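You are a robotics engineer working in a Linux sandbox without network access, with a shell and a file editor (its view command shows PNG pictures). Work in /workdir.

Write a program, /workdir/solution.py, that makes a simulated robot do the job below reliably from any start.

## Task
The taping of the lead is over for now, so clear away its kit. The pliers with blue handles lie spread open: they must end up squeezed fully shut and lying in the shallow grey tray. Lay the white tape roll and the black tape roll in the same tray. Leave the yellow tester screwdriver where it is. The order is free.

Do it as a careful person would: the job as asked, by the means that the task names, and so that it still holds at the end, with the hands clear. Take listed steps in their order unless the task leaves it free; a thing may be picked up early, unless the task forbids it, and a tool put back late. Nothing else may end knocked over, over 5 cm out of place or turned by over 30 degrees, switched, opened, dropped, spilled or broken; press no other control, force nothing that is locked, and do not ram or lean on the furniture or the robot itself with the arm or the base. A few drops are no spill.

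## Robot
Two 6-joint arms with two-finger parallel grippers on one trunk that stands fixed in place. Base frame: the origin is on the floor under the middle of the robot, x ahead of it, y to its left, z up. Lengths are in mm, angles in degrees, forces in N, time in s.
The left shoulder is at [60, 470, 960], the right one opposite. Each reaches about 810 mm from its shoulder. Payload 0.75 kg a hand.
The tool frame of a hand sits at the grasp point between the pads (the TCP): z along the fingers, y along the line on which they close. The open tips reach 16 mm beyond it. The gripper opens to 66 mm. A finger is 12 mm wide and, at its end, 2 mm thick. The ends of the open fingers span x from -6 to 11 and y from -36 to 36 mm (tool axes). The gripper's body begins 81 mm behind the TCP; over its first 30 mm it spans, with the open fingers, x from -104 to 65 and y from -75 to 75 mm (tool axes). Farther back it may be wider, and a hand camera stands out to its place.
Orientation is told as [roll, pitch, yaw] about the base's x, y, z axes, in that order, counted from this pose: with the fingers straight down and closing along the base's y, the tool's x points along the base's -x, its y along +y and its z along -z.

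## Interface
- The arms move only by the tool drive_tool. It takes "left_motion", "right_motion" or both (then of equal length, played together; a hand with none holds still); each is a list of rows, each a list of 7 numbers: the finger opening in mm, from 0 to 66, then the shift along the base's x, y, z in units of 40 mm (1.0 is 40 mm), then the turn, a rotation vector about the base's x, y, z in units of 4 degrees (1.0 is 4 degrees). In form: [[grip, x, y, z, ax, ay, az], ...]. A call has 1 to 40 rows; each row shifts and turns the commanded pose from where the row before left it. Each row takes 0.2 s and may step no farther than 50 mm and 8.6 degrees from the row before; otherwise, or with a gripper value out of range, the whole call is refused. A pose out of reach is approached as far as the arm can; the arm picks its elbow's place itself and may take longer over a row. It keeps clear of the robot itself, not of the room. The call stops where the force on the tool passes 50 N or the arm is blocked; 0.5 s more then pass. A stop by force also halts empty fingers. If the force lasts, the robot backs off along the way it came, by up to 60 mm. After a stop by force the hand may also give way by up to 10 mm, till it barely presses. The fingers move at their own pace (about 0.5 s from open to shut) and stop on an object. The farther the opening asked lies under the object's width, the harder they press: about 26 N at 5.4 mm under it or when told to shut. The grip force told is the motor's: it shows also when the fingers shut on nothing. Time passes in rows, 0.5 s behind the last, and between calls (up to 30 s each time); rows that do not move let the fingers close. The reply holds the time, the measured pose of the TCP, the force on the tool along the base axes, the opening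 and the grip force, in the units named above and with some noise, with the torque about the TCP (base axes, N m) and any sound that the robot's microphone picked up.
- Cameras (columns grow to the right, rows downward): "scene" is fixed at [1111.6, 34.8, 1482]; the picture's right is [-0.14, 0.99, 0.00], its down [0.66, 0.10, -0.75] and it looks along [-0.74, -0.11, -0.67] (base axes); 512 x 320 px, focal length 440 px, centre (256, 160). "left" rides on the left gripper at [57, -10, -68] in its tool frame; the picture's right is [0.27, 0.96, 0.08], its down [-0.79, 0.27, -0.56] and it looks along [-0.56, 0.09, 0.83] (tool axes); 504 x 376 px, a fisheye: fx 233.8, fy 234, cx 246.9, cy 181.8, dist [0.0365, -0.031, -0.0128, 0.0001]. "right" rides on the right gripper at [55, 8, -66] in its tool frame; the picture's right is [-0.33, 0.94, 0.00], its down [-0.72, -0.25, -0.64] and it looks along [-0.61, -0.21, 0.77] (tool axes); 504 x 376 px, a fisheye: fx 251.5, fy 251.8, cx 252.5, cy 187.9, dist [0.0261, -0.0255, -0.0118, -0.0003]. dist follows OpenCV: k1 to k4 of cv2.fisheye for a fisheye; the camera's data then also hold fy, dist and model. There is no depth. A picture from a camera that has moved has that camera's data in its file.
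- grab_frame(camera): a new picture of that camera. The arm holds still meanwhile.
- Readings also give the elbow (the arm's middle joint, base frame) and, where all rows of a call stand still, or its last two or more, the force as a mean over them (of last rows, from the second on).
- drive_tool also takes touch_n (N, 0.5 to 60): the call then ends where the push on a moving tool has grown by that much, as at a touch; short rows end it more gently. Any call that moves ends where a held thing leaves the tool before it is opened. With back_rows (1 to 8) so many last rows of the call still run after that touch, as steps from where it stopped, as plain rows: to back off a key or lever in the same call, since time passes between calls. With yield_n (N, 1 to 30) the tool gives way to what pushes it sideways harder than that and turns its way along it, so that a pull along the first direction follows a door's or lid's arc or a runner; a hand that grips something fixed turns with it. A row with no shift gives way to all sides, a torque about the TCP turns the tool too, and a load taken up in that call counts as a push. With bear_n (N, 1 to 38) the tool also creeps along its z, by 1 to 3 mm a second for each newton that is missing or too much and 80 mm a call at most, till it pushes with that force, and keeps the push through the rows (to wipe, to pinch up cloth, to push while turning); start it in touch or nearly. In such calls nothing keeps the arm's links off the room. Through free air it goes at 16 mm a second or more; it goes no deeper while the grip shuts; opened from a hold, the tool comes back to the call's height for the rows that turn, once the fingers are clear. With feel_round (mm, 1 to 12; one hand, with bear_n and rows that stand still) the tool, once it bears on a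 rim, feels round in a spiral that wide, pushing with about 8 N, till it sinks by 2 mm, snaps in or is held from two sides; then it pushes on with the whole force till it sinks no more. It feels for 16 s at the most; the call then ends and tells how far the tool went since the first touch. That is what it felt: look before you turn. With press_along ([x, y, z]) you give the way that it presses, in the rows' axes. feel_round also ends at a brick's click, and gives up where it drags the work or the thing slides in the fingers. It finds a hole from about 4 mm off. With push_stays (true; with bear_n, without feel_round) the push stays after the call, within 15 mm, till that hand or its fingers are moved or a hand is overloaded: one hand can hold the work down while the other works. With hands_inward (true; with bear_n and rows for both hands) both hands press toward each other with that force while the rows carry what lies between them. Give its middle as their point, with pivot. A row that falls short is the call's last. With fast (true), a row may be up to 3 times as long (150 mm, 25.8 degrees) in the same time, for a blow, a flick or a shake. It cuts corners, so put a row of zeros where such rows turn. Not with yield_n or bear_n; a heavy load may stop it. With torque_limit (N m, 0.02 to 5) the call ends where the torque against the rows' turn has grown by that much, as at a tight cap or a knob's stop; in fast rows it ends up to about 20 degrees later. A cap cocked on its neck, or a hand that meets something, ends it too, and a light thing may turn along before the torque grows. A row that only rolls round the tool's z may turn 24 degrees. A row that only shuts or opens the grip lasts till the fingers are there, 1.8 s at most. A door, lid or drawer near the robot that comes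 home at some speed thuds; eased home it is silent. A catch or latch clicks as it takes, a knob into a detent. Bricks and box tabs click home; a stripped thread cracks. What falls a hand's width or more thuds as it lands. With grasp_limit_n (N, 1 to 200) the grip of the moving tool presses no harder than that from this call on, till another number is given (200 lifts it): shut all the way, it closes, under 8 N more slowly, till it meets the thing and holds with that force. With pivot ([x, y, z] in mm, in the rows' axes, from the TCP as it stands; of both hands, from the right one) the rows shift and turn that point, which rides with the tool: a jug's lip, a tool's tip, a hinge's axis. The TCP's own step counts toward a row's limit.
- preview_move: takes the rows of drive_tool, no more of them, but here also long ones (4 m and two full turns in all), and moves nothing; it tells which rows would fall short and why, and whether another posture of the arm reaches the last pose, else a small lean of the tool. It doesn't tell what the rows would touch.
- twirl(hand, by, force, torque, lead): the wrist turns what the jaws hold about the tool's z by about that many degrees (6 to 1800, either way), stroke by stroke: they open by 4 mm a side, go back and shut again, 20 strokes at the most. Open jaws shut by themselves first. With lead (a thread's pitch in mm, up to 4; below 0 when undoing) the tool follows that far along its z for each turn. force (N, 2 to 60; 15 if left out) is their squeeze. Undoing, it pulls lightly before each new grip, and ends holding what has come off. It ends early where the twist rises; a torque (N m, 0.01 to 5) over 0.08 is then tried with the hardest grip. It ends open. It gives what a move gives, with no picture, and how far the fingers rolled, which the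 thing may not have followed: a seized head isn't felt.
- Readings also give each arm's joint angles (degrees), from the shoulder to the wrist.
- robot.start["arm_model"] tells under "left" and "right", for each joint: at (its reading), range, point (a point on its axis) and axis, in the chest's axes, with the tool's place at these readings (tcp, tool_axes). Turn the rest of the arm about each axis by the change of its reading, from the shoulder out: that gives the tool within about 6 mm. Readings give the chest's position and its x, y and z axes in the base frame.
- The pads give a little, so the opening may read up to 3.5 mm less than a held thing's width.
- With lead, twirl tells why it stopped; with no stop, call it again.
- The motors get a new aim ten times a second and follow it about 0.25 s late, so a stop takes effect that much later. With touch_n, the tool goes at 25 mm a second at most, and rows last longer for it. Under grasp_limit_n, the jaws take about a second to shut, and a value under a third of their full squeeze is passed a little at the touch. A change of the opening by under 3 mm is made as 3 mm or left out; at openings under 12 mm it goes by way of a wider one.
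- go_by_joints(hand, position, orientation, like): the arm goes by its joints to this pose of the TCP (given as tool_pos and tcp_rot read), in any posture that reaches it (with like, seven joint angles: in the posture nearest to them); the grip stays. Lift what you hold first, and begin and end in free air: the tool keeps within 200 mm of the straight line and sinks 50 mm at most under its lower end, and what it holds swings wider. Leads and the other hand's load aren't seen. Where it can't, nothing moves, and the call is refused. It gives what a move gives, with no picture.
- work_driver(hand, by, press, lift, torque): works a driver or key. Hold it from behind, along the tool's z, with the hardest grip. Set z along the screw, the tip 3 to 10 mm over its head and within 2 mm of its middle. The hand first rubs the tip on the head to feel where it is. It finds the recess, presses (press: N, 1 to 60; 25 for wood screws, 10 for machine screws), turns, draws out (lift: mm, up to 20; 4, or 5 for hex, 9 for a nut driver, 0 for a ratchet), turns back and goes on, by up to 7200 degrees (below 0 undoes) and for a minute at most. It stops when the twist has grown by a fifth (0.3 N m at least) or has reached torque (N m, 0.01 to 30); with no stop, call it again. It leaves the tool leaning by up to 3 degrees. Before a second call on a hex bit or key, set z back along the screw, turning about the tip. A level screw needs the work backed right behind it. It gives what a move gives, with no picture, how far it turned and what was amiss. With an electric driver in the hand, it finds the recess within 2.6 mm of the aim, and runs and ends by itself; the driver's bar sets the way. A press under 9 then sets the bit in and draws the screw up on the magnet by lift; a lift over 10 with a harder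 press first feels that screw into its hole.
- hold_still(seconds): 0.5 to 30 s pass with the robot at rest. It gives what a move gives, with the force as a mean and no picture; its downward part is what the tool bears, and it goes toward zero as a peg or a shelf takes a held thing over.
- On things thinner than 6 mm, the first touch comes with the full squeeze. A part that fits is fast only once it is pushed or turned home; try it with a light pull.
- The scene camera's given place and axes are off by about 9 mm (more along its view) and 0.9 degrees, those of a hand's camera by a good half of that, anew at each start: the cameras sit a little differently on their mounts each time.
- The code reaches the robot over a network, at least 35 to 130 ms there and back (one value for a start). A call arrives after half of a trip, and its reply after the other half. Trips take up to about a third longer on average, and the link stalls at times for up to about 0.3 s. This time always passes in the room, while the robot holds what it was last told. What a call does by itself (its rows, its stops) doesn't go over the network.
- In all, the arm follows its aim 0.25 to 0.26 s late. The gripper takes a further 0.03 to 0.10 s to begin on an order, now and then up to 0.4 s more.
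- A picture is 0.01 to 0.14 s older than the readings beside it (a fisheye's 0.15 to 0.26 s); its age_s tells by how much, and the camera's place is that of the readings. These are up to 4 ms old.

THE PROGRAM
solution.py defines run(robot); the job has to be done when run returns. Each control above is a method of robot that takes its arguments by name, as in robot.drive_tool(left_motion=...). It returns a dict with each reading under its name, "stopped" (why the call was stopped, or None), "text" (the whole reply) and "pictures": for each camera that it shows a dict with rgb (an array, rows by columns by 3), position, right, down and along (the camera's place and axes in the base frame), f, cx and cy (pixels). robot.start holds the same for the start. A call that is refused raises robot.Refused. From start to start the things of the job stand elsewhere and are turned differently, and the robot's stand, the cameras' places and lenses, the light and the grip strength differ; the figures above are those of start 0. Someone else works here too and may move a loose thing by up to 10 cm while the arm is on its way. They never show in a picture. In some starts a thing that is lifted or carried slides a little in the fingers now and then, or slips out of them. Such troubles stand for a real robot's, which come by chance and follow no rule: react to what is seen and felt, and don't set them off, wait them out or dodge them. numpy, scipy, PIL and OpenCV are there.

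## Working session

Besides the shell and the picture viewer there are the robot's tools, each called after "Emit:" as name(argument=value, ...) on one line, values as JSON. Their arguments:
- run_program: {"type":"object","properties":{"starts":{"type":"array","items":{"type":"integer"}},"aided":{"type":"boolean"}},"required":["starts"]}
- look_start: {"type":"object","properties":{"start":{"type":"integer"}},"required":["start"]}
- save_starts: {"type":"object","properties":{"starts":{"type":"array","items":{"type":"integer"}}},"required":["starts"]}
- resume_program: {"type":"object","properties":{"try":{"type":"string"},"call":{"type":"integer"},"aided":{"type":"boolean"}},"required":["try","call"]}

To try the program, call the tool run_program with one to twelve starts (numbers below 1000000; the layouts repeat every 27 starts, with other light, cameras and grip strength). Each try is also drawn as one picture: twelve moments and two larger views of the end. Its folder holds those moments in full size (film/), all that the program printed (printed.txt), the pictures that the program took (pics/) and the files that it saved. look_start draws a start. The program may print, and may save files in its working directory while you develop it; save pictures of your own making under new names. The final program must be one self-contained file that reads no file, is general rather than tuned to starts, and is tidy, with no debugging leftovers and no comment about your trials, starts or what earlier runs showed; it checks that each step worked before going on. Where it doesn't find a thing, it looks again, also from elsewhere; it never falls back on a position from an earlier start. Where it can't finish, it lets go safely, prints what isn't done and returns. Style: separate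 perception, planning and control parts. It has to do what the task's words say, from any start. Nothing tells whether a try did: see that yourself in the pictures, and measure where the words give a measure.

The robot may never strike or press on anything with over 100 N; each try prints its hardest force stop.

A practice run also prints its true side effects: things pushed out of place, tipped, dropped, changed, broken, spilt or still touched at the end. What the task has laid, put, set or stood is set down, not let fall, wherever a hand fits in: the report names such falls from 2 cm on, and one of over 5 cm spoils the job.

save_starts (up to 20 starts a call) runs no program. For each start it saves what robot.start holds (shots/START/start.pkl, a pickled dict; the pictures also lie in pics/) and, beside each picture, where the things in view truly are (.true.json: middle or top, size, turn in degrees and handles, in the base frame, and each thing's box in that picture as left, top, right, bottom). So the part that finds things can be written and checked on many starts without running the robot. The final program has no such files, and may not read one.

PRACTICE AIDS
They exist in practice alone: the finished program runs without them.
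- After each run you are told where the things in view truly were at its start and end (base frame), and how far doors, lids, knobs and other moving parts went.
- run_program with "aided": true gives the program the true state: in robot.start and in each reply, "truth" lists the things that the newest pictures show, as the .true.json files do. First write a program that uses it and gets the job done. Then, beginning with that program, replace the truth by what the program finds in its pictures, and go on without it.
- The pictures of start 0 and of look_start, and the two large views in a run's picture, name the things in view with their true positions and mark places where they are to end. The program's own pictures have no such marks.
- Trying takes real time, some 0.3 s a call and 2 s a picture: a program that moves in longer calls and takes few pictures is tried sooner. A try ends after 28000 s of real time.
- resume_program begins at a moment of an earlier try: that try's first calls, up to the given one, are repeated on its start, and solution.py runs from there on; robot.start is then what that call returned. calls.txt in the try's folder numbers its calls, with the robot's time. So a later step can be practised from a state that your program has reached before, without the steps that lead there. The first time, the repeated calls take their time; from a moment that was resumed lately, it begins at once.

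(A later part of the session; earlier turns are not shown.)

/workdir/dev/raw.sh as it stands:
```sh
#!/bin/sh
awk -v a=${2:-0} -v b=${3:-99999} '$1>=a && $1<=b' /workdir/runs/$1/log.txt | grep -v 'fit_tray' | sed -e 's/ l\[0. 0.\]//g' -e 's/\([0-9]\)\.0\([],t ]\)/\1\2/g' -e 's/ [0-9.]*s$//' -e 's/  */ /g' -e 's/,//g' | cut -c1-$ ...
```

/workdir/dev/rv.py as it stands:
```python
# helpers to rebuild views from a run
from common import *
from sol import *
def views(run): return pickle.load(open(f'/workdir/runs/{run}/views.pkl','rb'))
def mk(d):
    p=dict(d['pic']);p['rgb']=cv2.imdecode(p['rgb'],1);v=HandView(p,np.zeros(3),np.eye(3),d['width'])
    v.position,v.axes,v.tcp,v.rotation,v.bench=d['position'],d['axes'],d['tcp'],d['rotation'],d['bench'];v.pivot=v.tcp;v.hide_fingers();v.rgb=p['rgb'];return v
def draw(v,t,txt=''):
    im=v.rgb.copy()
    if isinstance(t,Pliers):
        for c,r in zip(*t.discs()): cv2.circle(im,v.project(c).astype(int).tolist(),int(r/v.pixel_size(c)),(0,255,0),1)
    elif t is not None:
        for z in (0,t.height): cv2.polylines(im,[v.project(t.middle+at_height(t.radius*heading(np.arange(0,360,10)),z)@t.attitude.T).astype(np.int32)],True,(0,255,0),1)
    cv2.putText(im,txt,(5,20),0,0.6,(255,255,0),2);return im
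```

```bash
cd /workdir/dev && W=170 ./raw.sh 015_start42 20 135 | grep -v follow
```

```text
 20.1 . l 15 [582.7 340.9 987.2] [-0.6 -9.9 -16.4] [-22.4 6.2 -6.2] 65.9 
 20.1 LOOK#2 left [582.7 340.9 987.2] bench 759.0~5.1 [-0.4 0.2 3.3] 0.4s now25 pliers[696 361 768]y63t0 W[399 647 769]y137t0 B[491 815 769]y152t0 tray[551 563 771]y-57t0
 20.1 find_thing pliers [674.6 354.7 759. ] 150 -> (<pliers [673.4 353.9 759. ] y75.4 s1.057 24.7 sc0.98> <pliers [673.4 353.9 759. ] y75.4 s1.057 24.7 sc0.98> <pliers [6
 20.1 fit_thing -> <pliers [673.4 353.9 759. ] y75.4 s1.057 24.7 sc0.98>
 23.7 . l 7 [625.8 395.1 927] [0.5 -9.9 -11.1] [-24.3 3.7 -2.8] 65.9 
 23.7 LOOK#3 left [625.8 395.1 927. ] bench 757.8~4 [-0.4 0.4 3.3] 0.4s now25 pliers[696 361 768]y63t0 W[399 647 769]y137t0 B[491 815 769]y152t0 tray[551 563 771]y-57t0
 23.7 fit_thing -> <pliers [673. 353.9 757.8] y75.5 s1.062 24.5 sc0.98>
 23.7 locate pliers -> left
 23.7 find_thing white roll [555.2 562.4 757.8] 520 -> (<white roll [394.2 642.7 757.8] y0 s0.982 0 sc0.93> <white roll [480.3 811.8 757.8] y0 s1.086 0 sc0.69> <white rol
 23.7 find_thing black roll [555.2 562.4 757.8] 520 -> (<black roll [486.2 812.7 757.8] y0 s0.938 0 sc0.69> <black roll [394.7 642.7 757.8] y0 s1.031 0 sc0.64> <black rol
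 23.7 plan_transfer left -> <plan 23.3 left <hold [ 0. 2.2 22. ] [ -0. -9. -10.]> py75.53837441603861 <pliers [525.3 564.5 760.8] y353 s1.062 0 sc0.98> True>
 23.7 plan_transfer right -> <plan inf right None py0 <pliers [673. 353.9 757.8] y75.5 s1.062 24.5 sc0.98> True>
 33.5 . l 27 [304.6 1.6 925.1] [0.6 0.4 -65.3] [12.7 -24.1 -0.1] 65.9 
 33.5 LOOK#4 left [304.6 1.6 925.1] bench 757.8~13.4 [-0.4 0.4 3.3] 0.2s now25 pliers[696 361 768]y63t0 W[399 647 769]y137t0 B[491 815 769]y152t0
 35.6 . l 6 [370.2 40.4 930.5] [0.7 0.1 -58] [-2.9 3.4 -7] 65.9 
 35.6 LOOK#5 left [370.2 40.4 930.5] bench 757.8~14.8 [-0.4 0.4 3.3] 0.3s now25 pliers[696 361 768]y63t0 W[399 647 769]y137t0 B[491 815 769]y152t0
 35.6 plan_transfer right -> <plan inf right None py0 <pliers [673. 353.9 757.8] y75.5 s1.062 24.5 sc0.98> True>
 35.6 plan_transfer left -> <plan 23.1 left <hold [ 0. 2.2 22. ] [ -0. -9. -10.]> py75.53837441603861 <pliers [533.6 562.7 760.8] y358 s1.062 0 sc0.98> True>
 35.6 plan_relay right left -> <plan inf right None py0 <pliers [673. 353.9 757.8] y75.5 s1.062 24.5 sc0.98> False>
 35.6 choose_transfer left pliers -> <plan 23.3 left <hold [ 0. 2.2 22. ] [ -0. -9. -10.]> py75.53837441603861 <pliers [525.3 564.5 760.8] y353 s1.062 0 sc0.98> True>
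 43 . l 30 [660.6 351.7 930.4] [-8.6 -11.2 74] [-28.2 6.6 -4.2] 65.9 
 45 . l 7 [663.9 350.6 858] [-9.6 -10.2 74] [8 -2.1 5.6] 65.9 
 45 LOOK#6 left [663.9 350.6 858. ] bench 757.8~27.9 [-0.4 0.4 3.3] 0.2s now25 pliers[696 361 768]y63t0 W[399 647 769]y137t0 B[491 815 769]y152t0 tray[551 563 771]y-57t0
 45 fit_thing -> <pliers [672.7 356.1 757.8] y75.1 s1.073 25.1 sc0.98>
 47.1 . l 6 [664 352.6 813.1] [-10 -10.2 73.9] [5.2 -3.2 5.1] 65.9 
 48 . l 2 [662.2 353.8 807] [-9.1 -10.4 73.3] [-29.9 6.9 -0.1] 65.9 
 49 . l 2 [664.2 354.3 808.4] [-9 -10.7 73.4] [-11.8 3.1 2.9] 65.9 
 50 . l 2 [663.8 354.1 806.6] [-9 -10.6 73] [20.1 -5.4 -3.6] 65.9 
 50 LOOK#7 left [663.8 354.1 806.6] bench 759.9~1.8 [-0.2 -0.5 3.5] 0.2s now25 pliers[696 361 768]y63t0 W[399 647 769]y137t0 B[491 815 769]y152t0 tray[551 563 771]y-57t0
 50 fit_thing -> <pliers [673.9 356. 759.9] y75.4 s1.078 24.9 sc0.95>
 51.3 . l 2 [666 351.7 813] [-8.9 -10 73] [-25.5 6.1 0.5] 65.9 
 51.3 LOOK#8 left [666. 351.7 813. ] bench 760.0~2 [-0.2 -0.3 3.5] 0.2s now25 pliers[696 361 768]y63t0 W[399 647 769]y137t0 B[491 815 769]y152t0 tray[551 563 771]y-57t0
 51.3 fit_thing -> <pliers [674.1 356.1 760. ] y75.4 s1.078 24.8 sc0.96>
 52.4 . l 1 [667.8 353.1 809.4] [-9.1 -9.8 73.3] [-22.2 5.3 2.8] 65.9 
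 53.4 . l 1 [669.9 352.5 808] [-9.8 -9.8 73.2] [2.6 -1.2 4.3] 65.9 
 54.2 . l 1 [667.4 353.2 801.1] [-8.7 -9.7 73.3] [-31.6 6.6 1.6] 65.9 
 55 . l 1 [667.7 353.1 798.7] [-8.5 -9.7 73.3] [-29.4 6.5 3.1] 65.9 
 55.8 . l 1 [670.1 353.3 795.9] [-8.7 -9.8 73.3] [-32 7.9 1.4] 65.9 
 56.5 . l 1 [671.5 354.4 790.2] [-9.2 -9.7 73.3] [12.9 -3.1 1.9] 65.9 
 57.4 . l 1 [670.1 354.7 790.2] [-8.8 -9.6 73.4] [-3.7 -0.1 3] 65.9 
 58.2 . l 1 [670.7 354.4 788.9] [-9 -9.6 73.4] [-2.2 0.4 4.2] 65.9 
 58.9 . l 1 [671.1 354.4 788.3] [-9.2 -9.6 73.4] [0.7 -0.5 4.8] 65.9 
 59.7 . l 1 [670.6 355 784.4] [-8.9 -9.6 73.4] [-21.1 5.4 5.7] 65.9 
 60.5 . l 1 [671.3 355.8 782.8] [-9 -9.6 73.4] [-18.9 3.6 5.2] 65.9 
 61.3 . l 1 [671.8 355.4 782.9] [-9.1 -9.6 73.4] [-32.7 6.8 7.8] 65.9 
 62 . l 1 [672.2 355.5 782.7] [-9.2 -9.7 73.3] [-31.3 6.9 10.3] 65.9 
 62.8 . l 1 [672.5 355.5 782.7] [-9.2 -9.7 73.3] [17.1 -4 6.1] 65.9 
 62.8 lower left [671.9 356.7 782. ] -> 0.7
 64.2 . l 3 [673.8 357 783.3] [-9.5 -10 73.4] [-5 2.1 4.4] 39.7 
 64.2 LOOK#9 left [673.8 357. 783.3] bench 759.5~1.4 [-0.2 -0.3 3.5] 0.3s now-0 pliers[686 359 768]y71t0 W[399 647 769]y137t0 B[491 815 769]y152t0 tray[551 563 771]y-57t0
 64.2 fit_thing -> <pliers [673.4 351.1 759.5] y70.7 s1.048 1.4 sc0.94>
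 64.2 grip pliers -> <pliers [673.4 351.1 759.5] y70.7 s1.078 0 sc0.94>
 66.9 . l 6 [673.8 356.6 814.4] [-9.4 -9.9 73.4] [18.2 -4.1 1.4] 0 stopped in row 5 (left hand): the held thing left the tool; the commanded pose is now the measured one
 68.1 . l 3 [673.8 356.6 814.4] [-9.4 -9.9 73.4] [18.6 -5.5 1] 0 
 70 . l 7 [677.4 351.3 880.8] [-10.4 -8.8 72.7] [-17.3 3.1 -4.2] 0 
 71.2 . l 3 [674.2 357.7 882.7] [-9.8 -10.2 73.6] [10.2 -1.8 -4.6] 0 
 71.2 carry SETBACK slipped out of the fingers
 71.2 stow SETBACK slipped out of the fingers
 76 . l 21 [584.2 340.5 994.1] [-1.6 -8.3 -16.8] [9.3 -2.2 -3.2] 65.9 
 76 LOOK#10 left [584.2 340.5 994.1] bench 759.6~5.2 [ 0.3 -0.2 3.6] 0.3s now0 pliers[690 357 768]y65t0 W[399 647 769]y137t0 B[491 815 769]y152t0 tray[551 563 771]y-57t0
 76 fit_thing -> <pliers [675.6 349.5 759.6] y65.3 s1.059 -0.3 sc0.98>
 78.5 . l 7 [622.3 395.3 937.3] [-0.2 -10.2 -11.7] [-22.6 2.8 -2.7] 65.9 
 78.5 LOOK#11 left [622.3 395.3 937.3] bench 757.4~4.2 [-0.1 -0.2 3.4] 0.4s now0 pliers[690 357 768]y65t0 W[399 647 769]y137t0 B[491 815 769]y152t0 tray[551 563 771]y-57t
 78.5 fit_thing -> <pliers [679.5 348.7 757.4] y65.3 s1.073 -0.3 sc0.98>
 78.5 locate pliers -> left
 78.5 find_thing white roll [557.1 562.8 757.4] 520 -> (<white roll [393.9 642.7 757.4] y0 s0.983 0 sc0.93> <white roll [480. 811.9 757.4] y0 s1.087 0 sc0.69> <white roll
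 78.5 find_thing black roll [557.1 562.8 757.4] 520 -> (<black roll [485.9 812.8 757.4] y0 s0.938 0 sc0.69> <black roll [394.4 642.7 757.4] y0 s1.032 0 sc0.64> <black rol
 78.5 plan_transfer left -> <plan 24.1 left <hold [ 5.9 2.3 22.6] [ -0. -9. -20.]> py65.25832060450023 <pliers [527.1 564.6 760.4] y353.5 s1.073 0 sc0.98> True>
 78.5 plan_transfer right -> <plan inf right None py0 <pliers [679.5 348.7 757.4] y65.3 s1.073 -0.3 sc0.98> True>
 87.9 . l 27 [307.5 3.8 923.8] [-0.1 0.5 -65.4] [12.9 -23.6 1.9] 65.9 
 87.9 LOOK#12 left [307.5 3.8 923.8] bench 757.4~13.5 [-0.1 -0.2 3.4] 0.2s now0 pliers[690 357 768]y65t0 W[399 647 769]y137t0 B[491 815 769]y152t0
 90 . l 6 [370.9 37.8 928.5] [0 -0.2 -58] [-9.5 11.3 -2.3] 65.9 
 90 LOOK#13 left [370.9 37.8 928.5] bench 757.4~14.8 [-0.1 -0.2 3.4] 0.3s now0 pliers[690 357 768]y65t0 W[399 647 769]y137t0 B[491 815 769]y152t0
 90 plan_transfer right -> <plan inf right None py0 <pliers [679.5 348.7 757.4] y65.3 s1.073 -0.3 sc0.98> True>
 90 plan_transfer left -> <plan 23.8 left <hold [ 5.9 2.3 22.6] [ -0. -9. -20.]> py65.25832060450023 <pliers [532.1 567.9 760.4] y358.5 s1.073 0 sc0.98> True>
 90 plan_relay right left -> <plan inf right None py0 <pliers [679.5 348.7 757.4] y65.3 s1.073 -0.3 sc0.98> False>
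 90 choose_transfer left pliers -> <plan 24.1 left <hold [ 5.9 2.3 22.6] [ -0. -9. -20.]> py65.25832060450023 <pliers [527.1 564.6 760.4] y353.5 s1.073 0 sc0.98> True>
 97 . l 28 [676.2 341.6 929.1] [-10.8 -21.3 64.4] [11.6 -3.7 5.5] 57 
 99 . l 7 [666.8 346 857.3] [-9.1 -19.7 64.9] [10 -4.7 3.6] 57 
 99 LOOK#14 left [666.8 346. 857.3] bench 757.4~27.4 [-0.1 -0.2 3.4] 0.2s now0 pliers[690 357 768]y65t0 W[399 647 769]y137t0 B[491 815 769]y152t0 tray[551 563 771]y-57t0
 99 fit_thing -> <pliers [675.8 351.3 757.4] y65.2 s1.067 0.2 sc0.97>
 101 . l 6 [665.3 350.9 812.1] [-9.5 -19.9 64.7] [6.4 -2.1 4.6] 57 
 102 . l 2 [664.1 350.9 805] [-8.8 -19.7 64.7] [-28 8.4 2.3] 57 
 103.2 . l 3 [667.2 349.3 810.4] [-9.1 -19.5 65.1] [-16.8 4.1 3.9] 57 
 103.2 LOOK#15 left [667.2 349.3 810.4] bench 760.4~1.7 [-0.6 -0.8 3.1] 0.2s now0 pliers[690 357 768]y65t0 W[399 647 769]y137t0 B[491 815 769]y152t0 tray[551 563 771]y-57
 103.2 fit_thing -> <pliers [676.5 349.1 760.4] y64.9 s1.035 0.5 sc0.95>
 104.3 . l 1 [668 350.9 807.3] [-9 -19.7 65] [-26.6 7.4 3.4] 57 
 105 . l 1 [669.9 350.6 804.5] [-9.2 -19.8 65] [-27.1 8.3 2.7] 57 
 105.8 . l 1 [671.2 350.7 799.8] [-9.1 -19.8 65.1] [-26.7 6.3 2.7] 57 
 106.6 . l 1 [674.3 351.5 797.1] [-9.4 -19.8 65.2] [-29.6 7 2.5] 57 
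 107.3 . l 1 [675.9 352.8 795.4] [-9.5 -19.9 64.8] [-11.5 2.7 4.6] 57 
 108.1 . l 1 [675 353 787.6] [-9 -19.8 64.6] [-28.7 7.6 4.6] 57 
 108.9 . l 1 [679 353.5 787.4] [-9.2 -20 64.6] [-30.7 8.5 3.3] 57 
 109.7 . l 1 [679.6 354.6 784.2] [-9.1 -20 64.6] [-31.1 9.1 3] 57 
 110.4 . l 1 [680.5 354.6 783.2] [-9.2 -20 64.6] [-30.3 8.5 5.1] 57.2 
 111.2 . l 1 [681 354.6 783.1] [-9.2 -20 64.5] [-28.7 6.1 7.8] 57.4 
 112 . l 1 [682.5 354.4 783.1] [-9.5 -20.1 64.5] [-30.8 7.4 9.1] 57.6 
 112.8 . l 1 [683 354.2 783.2] [-9.5 -20.2 64.5] [10.2 -3.6 3.9] 57.4 
 112.8 lower left [676.9 355.4 783. ] -> 0.2
 114.2 . l 3 [683.1 354.3 782.1] [-9.9 -20.5 64.7] [28.2 -8.4 4.4] 40.3 
 114.2 LOOK#16 left [683.1 354.3 782.1] bench 759.6~1.2 [-0.7 -0.8 3.1] 0.3s now-0 pliers[696 356 768]y62t0 W[399 647 769]y137t0 B[491 815 769]y152t0 tray[551 563 771]y-5
 114.2 fit_thing -> <pliers [683.2 351. 759.6] y61 s1.032 2 sc0.90>
 114.2 grip pliers -> <pliers [683.2 351. 759.6] y61 s1.035 0 sc0.90>
 116.6 . l 6 [684.4 355.4 812.5] [-9.8 -20.6 64.9] [-15.5 4.2 0.5] 0 stopped in row 5 (left hand): the held thing left the tool; the commanded pose is now the measured on
 117.8 . l 3 [684.4 355.4 812.5] [-9.8 -20.6 64.9] [-15.5 4.6 -0.8] 0 
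 119.7 . l 7 [687.9 354.7 885.8] [-10.5 -20.8 65.6] [-0.3 0 -4.4] 0 
 119.7 carry SETBACK slipped out of the fingers
 119.7 stow SETBACK slipped out of the fingers
 124.3 . l 20 [582 343 984.8] [-1.3 -7.2 -15.9] [22.1 -6.3 0.5] 65.5 
 124.3 LOOK#17 left [582. 343. 984.8] bench 760.8~5.1 [-0.1 -0.2 3.3] 0.4s now0 pliers[703 352 768]y47t0 W[399 647 769]y137t0 B[491 815 769]y152t0 tray[551 563 771]y-57t0
 124.3 fit_thing -> <pliers [683.5 326.4 760.8] y63.2 s1.162 -13.3 sc0.43>
 124.3 find_thing pliers [684.5 352.1 760.8] 150 -> (<pliers [687.8 346.8 760.8] y47.1 s1.047 0.1 sc0.98> <pliers [687.8 346.9 760.8] y47.1 s1.047 0.1 sc0.98> <pliers [68
 124.3 fit_thing -> <pliers [687.8 346.8 760.8] y47.1 s1.047 0.1 sc0.98>
 127.5 . l 6 [621.9 390.4 925.1] [0 -9.1 -11.9] [-24.1 2.5 -2] 65.5 
 127.5 LOOK#18 left [621.9 390.4 925.1] bench 759.8~4 [-0.2 -0.1 3.4] 0.3s now0 pliers[703 352 768]y47t0 W[399 647 769]y137t0 B[491 815 769]y152t0 tray[551 563 771]y-57t0
 127.5 fit_thing -> <pliers [687.7 346.9 759.8] y47.4 s1.053 -0.1 sc0.98>
 127.5 locate pliers -> left
 127.5 find_thing white roll [556.1 561.7 759.8] 520 -> (<white roll [396.3 642.9 759.8] y0 s0.979 0 sc0.93> <white roll [482.1 811.5 759.8] y0 s1.083 0 sc0.69> <white ro
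 127.5 find_thing black roll [556.1 561.7 759.8] 520 -> (<black roll [488. 812.4 759.8] y0 s0.936 0 sc0.69> <black roll [396.7 642.9 759.8] y0 s1.028 0 sc0.64> <black rol
 127.5 plan_transfer left -> <plan 9.9 left <hold [ 4.7 0.6 19.4] [ -0. -3. -30.]> py47.38305621750094 <pliers [545.9 533.5 762.8] y73.3 s1.053 0 sc0.98> True>
 127.5 plan_transfer right -> <plan inf right None py0 <pliers [687.7 346.9 759.8] y47.4 s1.053 -0.1 sc0.98> True>
 127.5 choose_transfer left pliers -> <plan 9.9 left <hold [ 4.7 0.6 19.4] [ -0. -3. -30.]> py47.38305621750094 <pliers [545.9 533.5 762.8] y73.3 s1.053 0 sc0.98> True>
 134.3 . l 15 [680.4 332.1 925.2] [-3.8 -31.6 43.7] [-29.1 10.9 -2.6] 55.7 
```

```bash
cd /workdir/dev && W=150 ./raw.sh 015_start42 141 175 | grep -v follow | sed 's/W\[399.*//'; W=150 ./raw.sh 015_start42 208 240 | grep -v follow | sed 's/W\[399.*//'
```

```text
 142.1 . l 3 [677.3 343.2 808.4] [-1.7 -29.7 44.7] [6.3 -2.6 5.6] 55.7 
 143.1 . l 2 [677 343.4 804.4] [-1.4 -29.6 44.8] [-0.3 0.7 3.7] 55.7 
 144 . l 2 [679.8 342.4 812] [-2 -30 44.8] [-2.6 2 -7.7] 55.7 
 144 LOOK#21 left [679.8 342.4 812. ] bench 760.4~1.5 [-0.9 -1.1 3.2] 0.3s now0 pliers[703 352 768]y47t0 
 144 fit_thing -> <pliers [688.7 349.3 760.4] y47.2 s1.012 1.3 sc0.92>
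 145.4 . l 2 [677.3 342.3 806.7] [-1.6 -29.8 44.8] [-16 6.2 3.4] 55.7 
 146.4 . l 2 [678.4 341.7 808.4] [-1.3 -29.9 44.8] [-28.4 10.8 3] 55.7 
 146.4 LOOK#22 left [678.4 341.7 808.4] bench 759.6~1.4 [-0.9 -1.1 3.2] 0.3s now0 pliers[703 352 768]y47t0 
 146.4 fit_thing -> <pliers [688.1 349.3 759.6] y47.2 s1.002 1.5 sc0.91>
 147.8 . l 1 [680.2 340.9 807.2] [-1.8 -29.7 44.9] [-14.6 4.7 3.7] 55.7 
 148.5 . l 1 [681.2 343.8 803.9] [-1.9 -29.7 45] [-13.2 4.3 4.6] 55.7 
 149.3 . l 1 [681.4 345.3 797.1] [-1.7 -29.6 44.8] [-15.6 4.7 5.3] 55.7 
 150.1 . l 1 [683.7 346.6 792.9] [-1.8 -29.7 44.9] [-28.1 9.6 3.8] 55.7 
 150.9 . l 1 [686.5 347.9 790.7] [-1.8 -29.8 44.9] [-28.6 10.1 4.1] 55.7 
 151.7 . l 1 [686.5 349.8 787.7] [-1.5 -29.7 45] [-28.3 9.2 4.2] 55.7 
 152.5 . l 1 [689.1 350 785.3] [-1.7 -29.9 45] [-30.3 10.1 4.3] 55.7 
 153.4 . l 1 [691.2 351.3 782.9] [-1.7 -29.9 45] [-26.3 7.8 3.9] 55.7 
 154.2 . l 1 [691.5 352 781.7] [-1.7 -29.9 45] [-9.6 2.2 3.7] 55.7 
 154.9 . l 1 [692.2 352.7 780.2] [-1.7 -29.9 45] [-30.5 8.4 6.9] 55.9 
 155.7 . l 1 [693.7 352.4 780.3] [-1.9 -30 45] [-13.2 1.6 7.6] 55.9 
 156.5 . l 1 [694.6 352.2 780.2] [-2.2 -30.1 45] [-18.9 4.8 9.9] 55.9 
 157.3 . l 1 [694.5 352 780.1] [-2.1 -30.3 44.6] [26.7 -9.1 3.8] 55.9 
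 157.3 lower left [690.8 353.1 779. ] -> 1.1
 158.6 . l 3 [694.4 351.7 779.8] [-2.2 -30.1 44.7] [20.7 -8.5 4] 42.6 
 158.6 LOOK#23 left [694.4 351.7 779.8] bench 759.2~0.9 [-1.1 -1.1 3.2] 0.3s now-0 pliers[706 350 768]y45t0 
 158.6 fit_thing -> <pliers [691. 348.1 759.2] y44.2 s1.035 1.9 sc0.83>
 158.6 grip pliers -> <pliers [691. 348.1 759.2] y44.2 s1.002 0 sc0.83>
 160.8 . l 6 [692.3 350.7 807.4] [-1.8 -29.4 44.6] [8.2 -1.4 -12.2] 42.2 
 162 . l 3 [694.5 350.6 818.9] [-2.2 -29.9 44.8] [4.5 -1.4 -12] 42.2 
 162 LOOK#24 left [694.5 350.6 818.9] bench 759.2~1.6 [-1.1 -1.2 3.1] 0.3s now-0 pliers[706 350 806]y44t1 
 162 fit_thing -> <pliers [689.5 344.4 801.5] y43.3 l[-0.8 0.7] s1.002 2.1 sc0.85>
 162 renew_goal left -> <pliers [545.9 533.5 762.2] y73.3 s1.053 0 sc0.98>
 165.8 . l 13 [633 453.6 828.8] [-3.5 -30.8 59.5] [23.3 -5.3 -9.8] 42.2 
 167 . l 3 [627.7 456.1 816.7] [-2.2 -30.6 59.4] [1.1 -0.8 1.6] 42.2 
 167 LOOK#25 left [627.7 456.1 816.7] bench 759.2~4 [-1.1 -1.2 3.1] 0.2s now-0 pliers[640 459 804]y58t1 
 167 fit_thing -> <pliers [627.6 460. 795.4] y57 l[ 0.3 -0.2] s1.002 4.4 sc0.85>
 167 renew_goal left -> <pliers [545.2 533. 762.2] y73.5 s1.053 0 sc0.98>
 170.2 . l 13 [583 510.5 830.6] [-3.5 -31.9 69] [2.7 -0.4 0.2] 0 stopped in row 8 (left hand): the held thing left the tool; the commanded pose is now
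 171.4 . l 3 [583 510.5 830.6] [-3.5 -31.9 69] [3 0.1 0.7] 0 
 173.2 . l 6 [585.5 512.3 882.7] [-3.5 -32.6 69] [-1.7 -0.2 -9.4] 0 
 173.2 carry SETBACK slipped out of the fingers
 173.2 stow SETBACK slipped out of the fingers
 209.3 . l 2 [594 520.9 825.8] [-7.1 18.2 54.8] [30 6.4 -4.5] 57 
 210.3 . l 2 [592.7 521.3 822.7] [-6.9 18.3 54.4] [-2.8 -1.3 4.2] 57 
 210.3 LOOK#32 left [592.7 521.3 822.7] bench 757.2~2.6 [0.8 1.5 3.6] 0.3s now0 pliers[598 507 782]y59t7 
 210.3 fit_thing -> <pliers [581.8 499. 760.2] y58.9 s1.083 0.2 sc0.94>
 210.3 fit_propped 33.8 -> <pliers [582.5 497.7 777.6] y59.6 l[-7.6 3.3] s1.078 -0.4 sc0.97 PROP>
 211.6 . l 1 [592.5 521.3 818.8] [-6.8 18.2 54.5] [6.2 1.5 4.6] 57 
 212.4 . l 1 [591.9 520 816.3] [-6.8 18.2 54.5] [5.3 1.9 5.4] 57 
 213.2 . l 1 [590.7 518 811] [-6.6 18.7 54.7] [-9.3 -2.1 2.5] 57 
 213.9 . l 1 [592 515.9 809.5] [-6.7 18.4 54.4] [6.1 2 5.2] 57 
 214.7 . l 1 [591.5 515.4 805.8] [-6.8 18.3 54.4] [5.2 0.7 4.6] 57 
 215.5 . l 1 [589.5 513.9 801.6] [-6.6 18.3 54.4] [6.5 2.8 4.4] 57 
 216.3 . l 1 [588.9 512.4 798.2] [-6.3 18.6 54.5] [-11.1 -3.1 4.6] 57 
 217.1 . l 1 [589.3 512.7 797.9] [-6.4 18.4 54.6] [-3.5 -0.2 4.6] 57 
 217.8 . l 1 [590.4 511.6 796.7] [-6.6 18.2 54.5] [5.2 1.7 4.3] 57 
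 218.6 . l 1 [589.4 511.2 794] [-6.5 18.2 54.6] [5.4 2 4.6] 57 
 219.5 . l 1 [588.3 509.6 789.5] [-6.3 18.6 54.7] [-12.1 -2.6 3.7] 57 
 220.3 . l 1 [587.1 509 786.2] [-6.1 19 54.8] [-13.4 -2.3 4.4] 57 
 220.3 lower left [589.5 511.4 793.1] -> -6.9
 221.6 . l 3 [587.6 509 785.8] [-6.1 18.7 54.5] [8.8 3.2 5] 40.5 
 221.6 LOOK#33 left [587.6 509. 785.8] bench 759.1~1.9 [0.9 1.6 3.6] 0.3s now-0 pliers[595 506 781]y55t6 
 221.6 fit_thing -> <pliers [579.3 501.5 762.1] y55 s1.061 0.5 sc0.91>
 221.6 grip pliers -> <pliers [582.5 497.7 777.6] y59.6 l[-7.6 3.3] s1.078 0 sc0.97 PROP>
 223.8 . l 6 [585.4 509.7 804.5] [-4.7 11 54.8] [27.4 5.2 -8.8] 40.5 
 223.8 LOOK#34 left [585.4 509.7 804.5] bench 759.2~2.2 [0.6 1.3 3.5] 0.3s now-0 pliers[594 508 800]y56t2 
 223.8 fit_thing -> <pliers [578.3 501.2 792. ] y56 l[ 0.2 -0.3] s1.078 0.1 sc0.96 PROP>
 223.8 renew_goal left -> <pliers [523.4 565.9 762.2] y353.5 s1.078 0 sc0.96 PROP>
 230.7 . l 28 [535.8 565.1 810.1] [-4.4 9.7 -10.6] [26.2 4.7 -8.1] 40.5 
 230.7 LOOK#35 left [535.8 565.1 810.1] bench 759.2~7 [0.6 1.3 3.5] 0.3s now-0 pliers[537 557 805]y-10t3 
 230.7 fit_thing -> <pliers [523.9 567.1 799. ] y-9.5 l[-0.6 3. ] s1.078 0.2 sc0.94 PROP>
 230.7 renew_goal left -> <pliers [520.1 563.4 762.2] y353.2 s1.078 0 sc0.96 PROP>
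 232.3 . l 2 [531.4 563.4 807.2] [-3.7 9.4 -11.2] [24.1 4.8 -9.3] 40.5 
 232.3 carry left True -> (<hold [11. 1.2 9.9] [-0.1 -3. 10.6]> <pliers [520.1 563.4 762.2] y353.2 s1.078 0 sc0.96 PROP>)
 233.1 . l 1 [531.6 563.5 804.9] [-3.4 9.1 -11.1] [6.2 2 1.3] 40.5 
 233.8 . l 1 [532.4 563.9 803.6] [-3.3 8.9 -11.2] [3.6 1.1 3.4] 40.5 
 234.6 . l 1 [530.3 563.3 796.8] [-3.6 9.6 -11.2] [1.9 -0.1 1.6] 40.5 
 235.4 . l 1 [530.1 563 792.9] [-3.5 9.5 -11.2] [3.9 0.7 2.4] 40.5 
 236.2 . l 1 [529.1 562.8 787.9] [-3.7 9.9 -11.2] [-5.6 -1.1 0.6] 40.5 
 236.9 . l 1 [531.2 563 785.8] [-3.3 9.4 -11.3] [3.4 2.6 2.4] 40.5 
 237.7 . l 1 [531.4 562.6 782.2] [-3.3 9.4 -11.4] [1 0.5 1.1] 40.5 
 238.5 . l 1 [531.7 562.6 780.3] [-3.3 9.3 -11.4] [-2.2 0.5 4.3] 40.5 
 239.2 . l 1 [532 562.8 779.8] [-3.2 9.2 -11.4] [7.8 1.9 8.8] 40.5 
 240 . l 1 [532.2 563.1 779.3] [-3.1 9.1 -11.4] [10.6 1.5 12.1] 40.5 
```

```bash
cd /workdir/dev && export OMP_NUM_THREADS=1 OPENBLAS_NUM_THREADS=1; cat t18.py; python t18.py 015_start42:9 015_start42:16 015_start42:22 015_start42:23 015_start42:24 015_start42:25
```

```text
# t18.py RUN:look ... : views with the next fit drawn
from rv import *
import sys,re
ims=[]
for a in sys.argv[1:]:
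    run,k=a.split(':');k=int(k);v=mk(views(run)[k]);L=open(f'/workdir/runs/{run}/log.txt').read().split(f'LOOK#{k} ')[1].split('LOOK#')[0]
    m=re.search(r'fit_thing +-> <([a-z ]*) \[([^]]*)\] y(\S+) l\[([^]]*)\] s(\S+) (\S+) sc(\S+)>',L);t=None
    if m:
        kw=dict(name=m[1],middle=np.array(m[2].split(),float),yaw=float(m[3]),lean=np.array(m[4].split(),float),scale=float(m[5]))
        t=Pliers(spread=float(m[6]),**kw) if m[1]=='pliers' else Roll(**kw)
    im=v.rgb.copy()
    if isinstance(t,Pliers):
        mask=np.zeros(im.shape[:2],np.uint8)
        for c,r in zip(*t.discs(False)): cv2.fillConvexPoly(mask,cv2.convexHull(v.project(c+r*UNIT_BALL).astype(np.int32)),1)
        cv2.drawContours(im,cv2.findContours(mask,0,1)[0],-1,(0,255,0),1)
    else: im=draw(v,t)
    im=(255*(im/255.)**0.7).astype(np.uint8);cv2.putText(im,a[9:]+(f' {m[7]}' if m else ''),(5,20),0,0.6,(255,255,0),2);ims.append(im)
sheet(ims,min(3,len(ims)),'/workdir/out/vw.png')
```

View /workdir/out/vw.png

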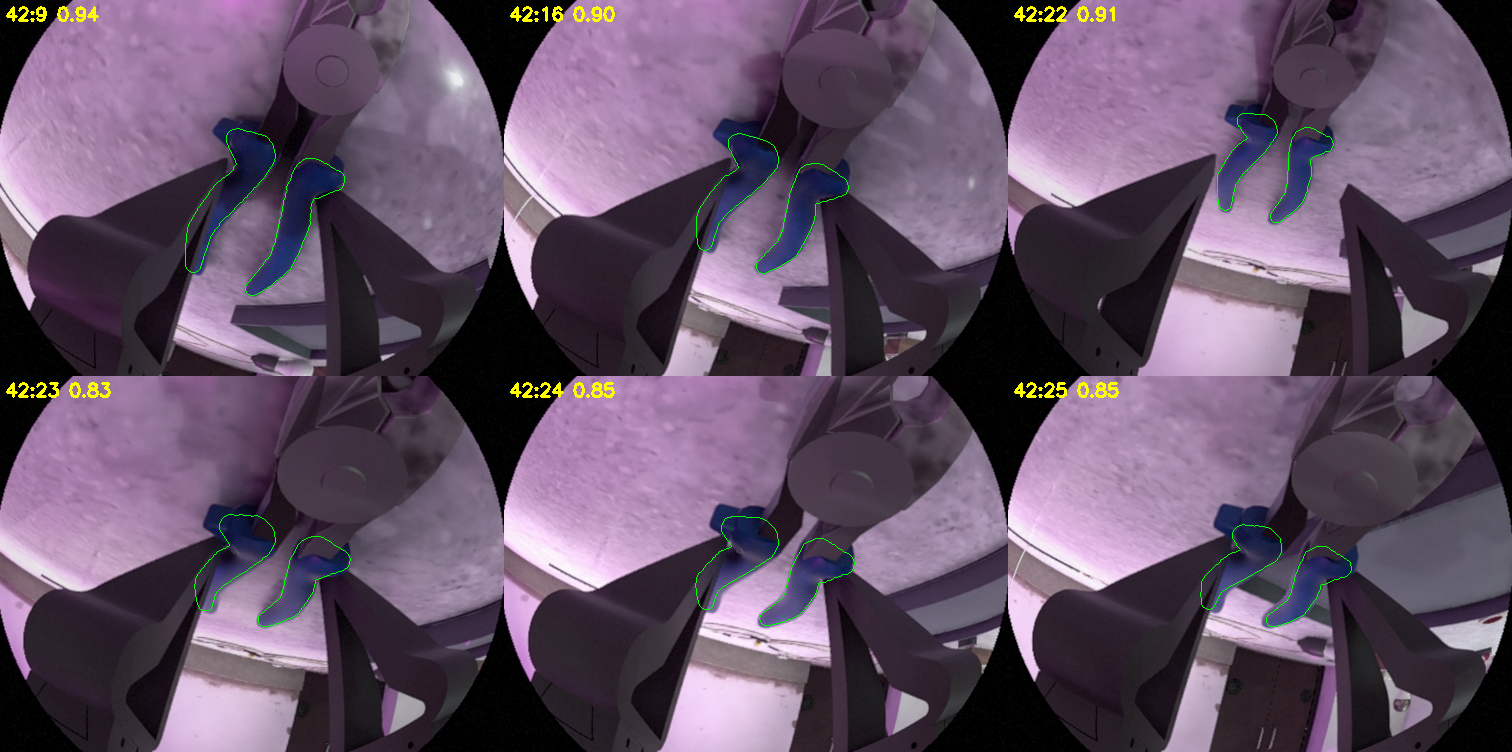

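```bash
cd /workdir/dev && W=170 ./raw.sh 015_start43 66 102 | grep -v follow | sed 's/W\[353.*//' | cut -c1-160; grep -m3 'plan_transfer\|plan_relay' ../runs/015_start43/log.txt | cut -c1-200
```

```text
 66.5 . r 3 [301.8 -289.9 713.9] [1.9 -14.1 -66.9] [3.5 4.5 4.9] 38.5 
 66.5 LOOK#8 right [ 301.8 -289.9 713.9] bench 695.3~1.3 [-2.1 1.1 2.1] 0.4s now-0 pliers[302 -303 704]y-69t0 
 66.5 fit_thing -> <pliers [ 299.8 -284.6 695.3] y291.9 s0.952 1.4 sc0.94>
 66.5 grip pliers -> <pliers [ 299.8 -284.6 695.3] y291.9 s0.970 0 sc0.94>
 68.7 . r 6 [300.7 -291.8 750.6] [1.5 -14.2 -67] [5.9 6.4 -14.9] 38.5 
 68.7 LOOK#9 right [ 300.7 -291.8 750.6] bench 695.4~2 [-1.7 1.1 2.1] 0.3s now-0 pliers[300 -305 741]y-69t0 
 68.7 fit_thing -> <pliers [ 298. -285.8 731. ] y-68.3 l[0. 0.3] s0.970 1.2 sc0.93>
 68.7 renew_goal right -> <pliers [350.9 54.1 698.4] y367.3 s0.980 0 sc0.98>
 72.2 . r 12 [344.1 -192.5 746] [1.4 -15.1 -41.7] [-7.6 -11.6 1.9] 38.5 
 73.4 . r 3 [344.8 -188.5 750] [1.6 -15.1 -41.6] [-0.4 -2.2 -13.5] 38.5 
 73.4 LOOK#10 right [ 344.8 -188.5 750. ] bench 695.4~4.9 [-1.7 1.1 2.1] 0.3s now-0 pliers[349 -203 740]y-44t1 
 73.4 fit_thing -> <pliers [ 339.7 -183.5 731. ] y-43 l[-0. 0.8] s0.970 1.4 sc0.91>
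 73.4 renew_goal right -> <pliers [352.7 59.8 698.4] y372.3 s0.980 0 sc0.98>
 77.1 . r 13 [366.9 -70.5 746.9] [1.7 -15.8 -13.9] [-8.2 -15.2 1.4] 38.5 
 78.1 . r 2 [367.2 -68.4 749.1] [1.6 -16.3 -14] [-0.1 -3 -10.7] 38.5 
 78.1 LOOK#11 right [367.2 -68.4 749.1] bench 695.4~8 [-1.7 1.1 2.1] 0.3s now-0 pliers[376 -83 738]y-16t1 
 78.1 fit_thing -> <pliers [361.4 -66.9 728.6] y-15.1 l[-0.4 0.1] s0.970 1.6 sc0.90>
 78.1 renew_goal right -> <pliers [352.7 59.8 698.4] y372.3 s0.980 0 sc0.98>
 82.1 . r 14 [355.4 60 747] [1.7 -16.5 13.9] [-11.1 -23.6 1.5] 38.5 
 83 . r 2 [358.8 61.1 752.4] [1.4 -17 13.5] [-11.6 -25.7 2] 38.5 
 83 LOOK#12 right [358.8 61.1 752.4] bench 695.4~11.2 [-1.7 1.1 2.1] 0.3s now-0 pliers[371 48 740]y11t1 
 83 fit_thing -> <pliers [351.3 60.4 734. ] y12.2 l[-0.1 0.1] s0.970 0.8 sc0.93>
 83 renew_goal right -> <pliers [350.7 59.4 698.4] y372.7 s0.980 0 sc0.98>
 84.7 . r 2 [357.1 58 746.7] [0.9 -16.8 14.1] [12.2 23.7 -11] 38.5 
 85.6 . r 2 [356 58.8 748.8] [1.1 -16.9 14.2] [3.4 3.1 -12.2] 38.5 
 85.6 carry right True -> (<hold [ 5.7 -0.1 18.6] [ 3.8 -0. -15.5]> <pliers [350.7 59.4 698.4] y372.7 s0.980 0 sc0.98>)
 86.4 . r 1 [356.4 60.7 749] [1.7 -17.2 14.2] [-6.1 -15.5 0.1] 38.5 
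 87.1 . r 1 [356.8 61.6 749.4] [1.8 -17.3 14] [-5.8 -11.9 2.2] 38.5 
 88.1 . r 1 [357.3 62.1 750.8] [1.9 -17.4 14] [2.9 5.8 -1.6] 38.5 
 88.1 lower right [356.3 60.5 717. ] -> 33.8
 89 . r 2 [357.2 63.2 753.8] [1.9 -17.1 14] [-10.8 -23.9 1.1] 38.5 
 89 LOOK#13 right [357.2 63.2 753.8] bench 695.4~11.3 [-1.7 1.1 2.1] 0.3s now-0 pliers[369 50 741]y12t1 
 89 fit_thing -> <pliers [349.8 62.3 735.5] y12.9 l[0.4 0.3] s0.970 0.8 sc0.93>
 92.7 . r 14 [371.3 -58.6 760.8] [2.6 -17 -13.3] [9.5 18.7 -12.3] 38.5 
 93.9 . r 3 [368.7 -67.5 750.9] [2.2 -16.2 -13.3] [-0.4 3.8 1.9] 38.5 
 94.9 . r 2 [366.7 -64.3 753.2] [2 -16.3 -13] [-5.1 -11.3 1.3] 38.5 
 94.9 LOOK#14 right [366.7 -64.3 753.2] bench 695.4~14.4 [-1.7 1.1 2.1] 0.2s now-0 pliers[376 -79 742]y-15t1 
 94.9 fit_thing -> <pliers [361.3 -62.8 732.6] y-14.1 l[-0. -0.2] s0.970 1.6 sc0.90>
 98.5 . r 13 [349.7 -180.9 759.9] [3 -15.6 -40] [8.3 12.6 -11.7] 38.5 
 99.6 . r 3 [346.1 -186.2 747.5] [1.6 -15.3 -39.7] [-1.3 -0.3 0.7] 38.5 
 100.6 . r 2 [348.5 -184 752.9] [2.1 -15.5 -40.4] [-1.2 -2.2 -12.4] 38.5 
 100.6 LOOK#15 right [ 348.5 -184. 752.9] bench 695.4~17.5 [-1.7 1.1 2.1] 0.2s now-0 pliers[353 -199 743]y-42t1 
 100.6 fit_thing -> <pliers [ 343.7 -179.5 734.1] y-41.7 l[0. 0.1] s0.970 1.5 sc0.91>
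  42.0 plan_transfer left  -> <plan inf left None py0.0 <pliers [ 306.4 -288.   694. ] y295.1 l[0. 0.] s0.980 25.1 sc0.98> True> 0.1s
  42.0 plan_transfer right  -> <plan 7.0 right <hold [-0.1  0.  17.4] [ -0.   0. -15.]> py295.1310124555356 <pliers [350.9  54.1 697. ] y367.3 l[0. 0.] s0.980 0.0 sc0.98> True> 0.3s
 139.5 plan_transfer left  -> <plan inf left None py0.0 <pliers [ 305.8 -282.4  692.2] y-68.4 l[0. 0.] s0.989 -0.1 sc0.98> True> 0.1s
```

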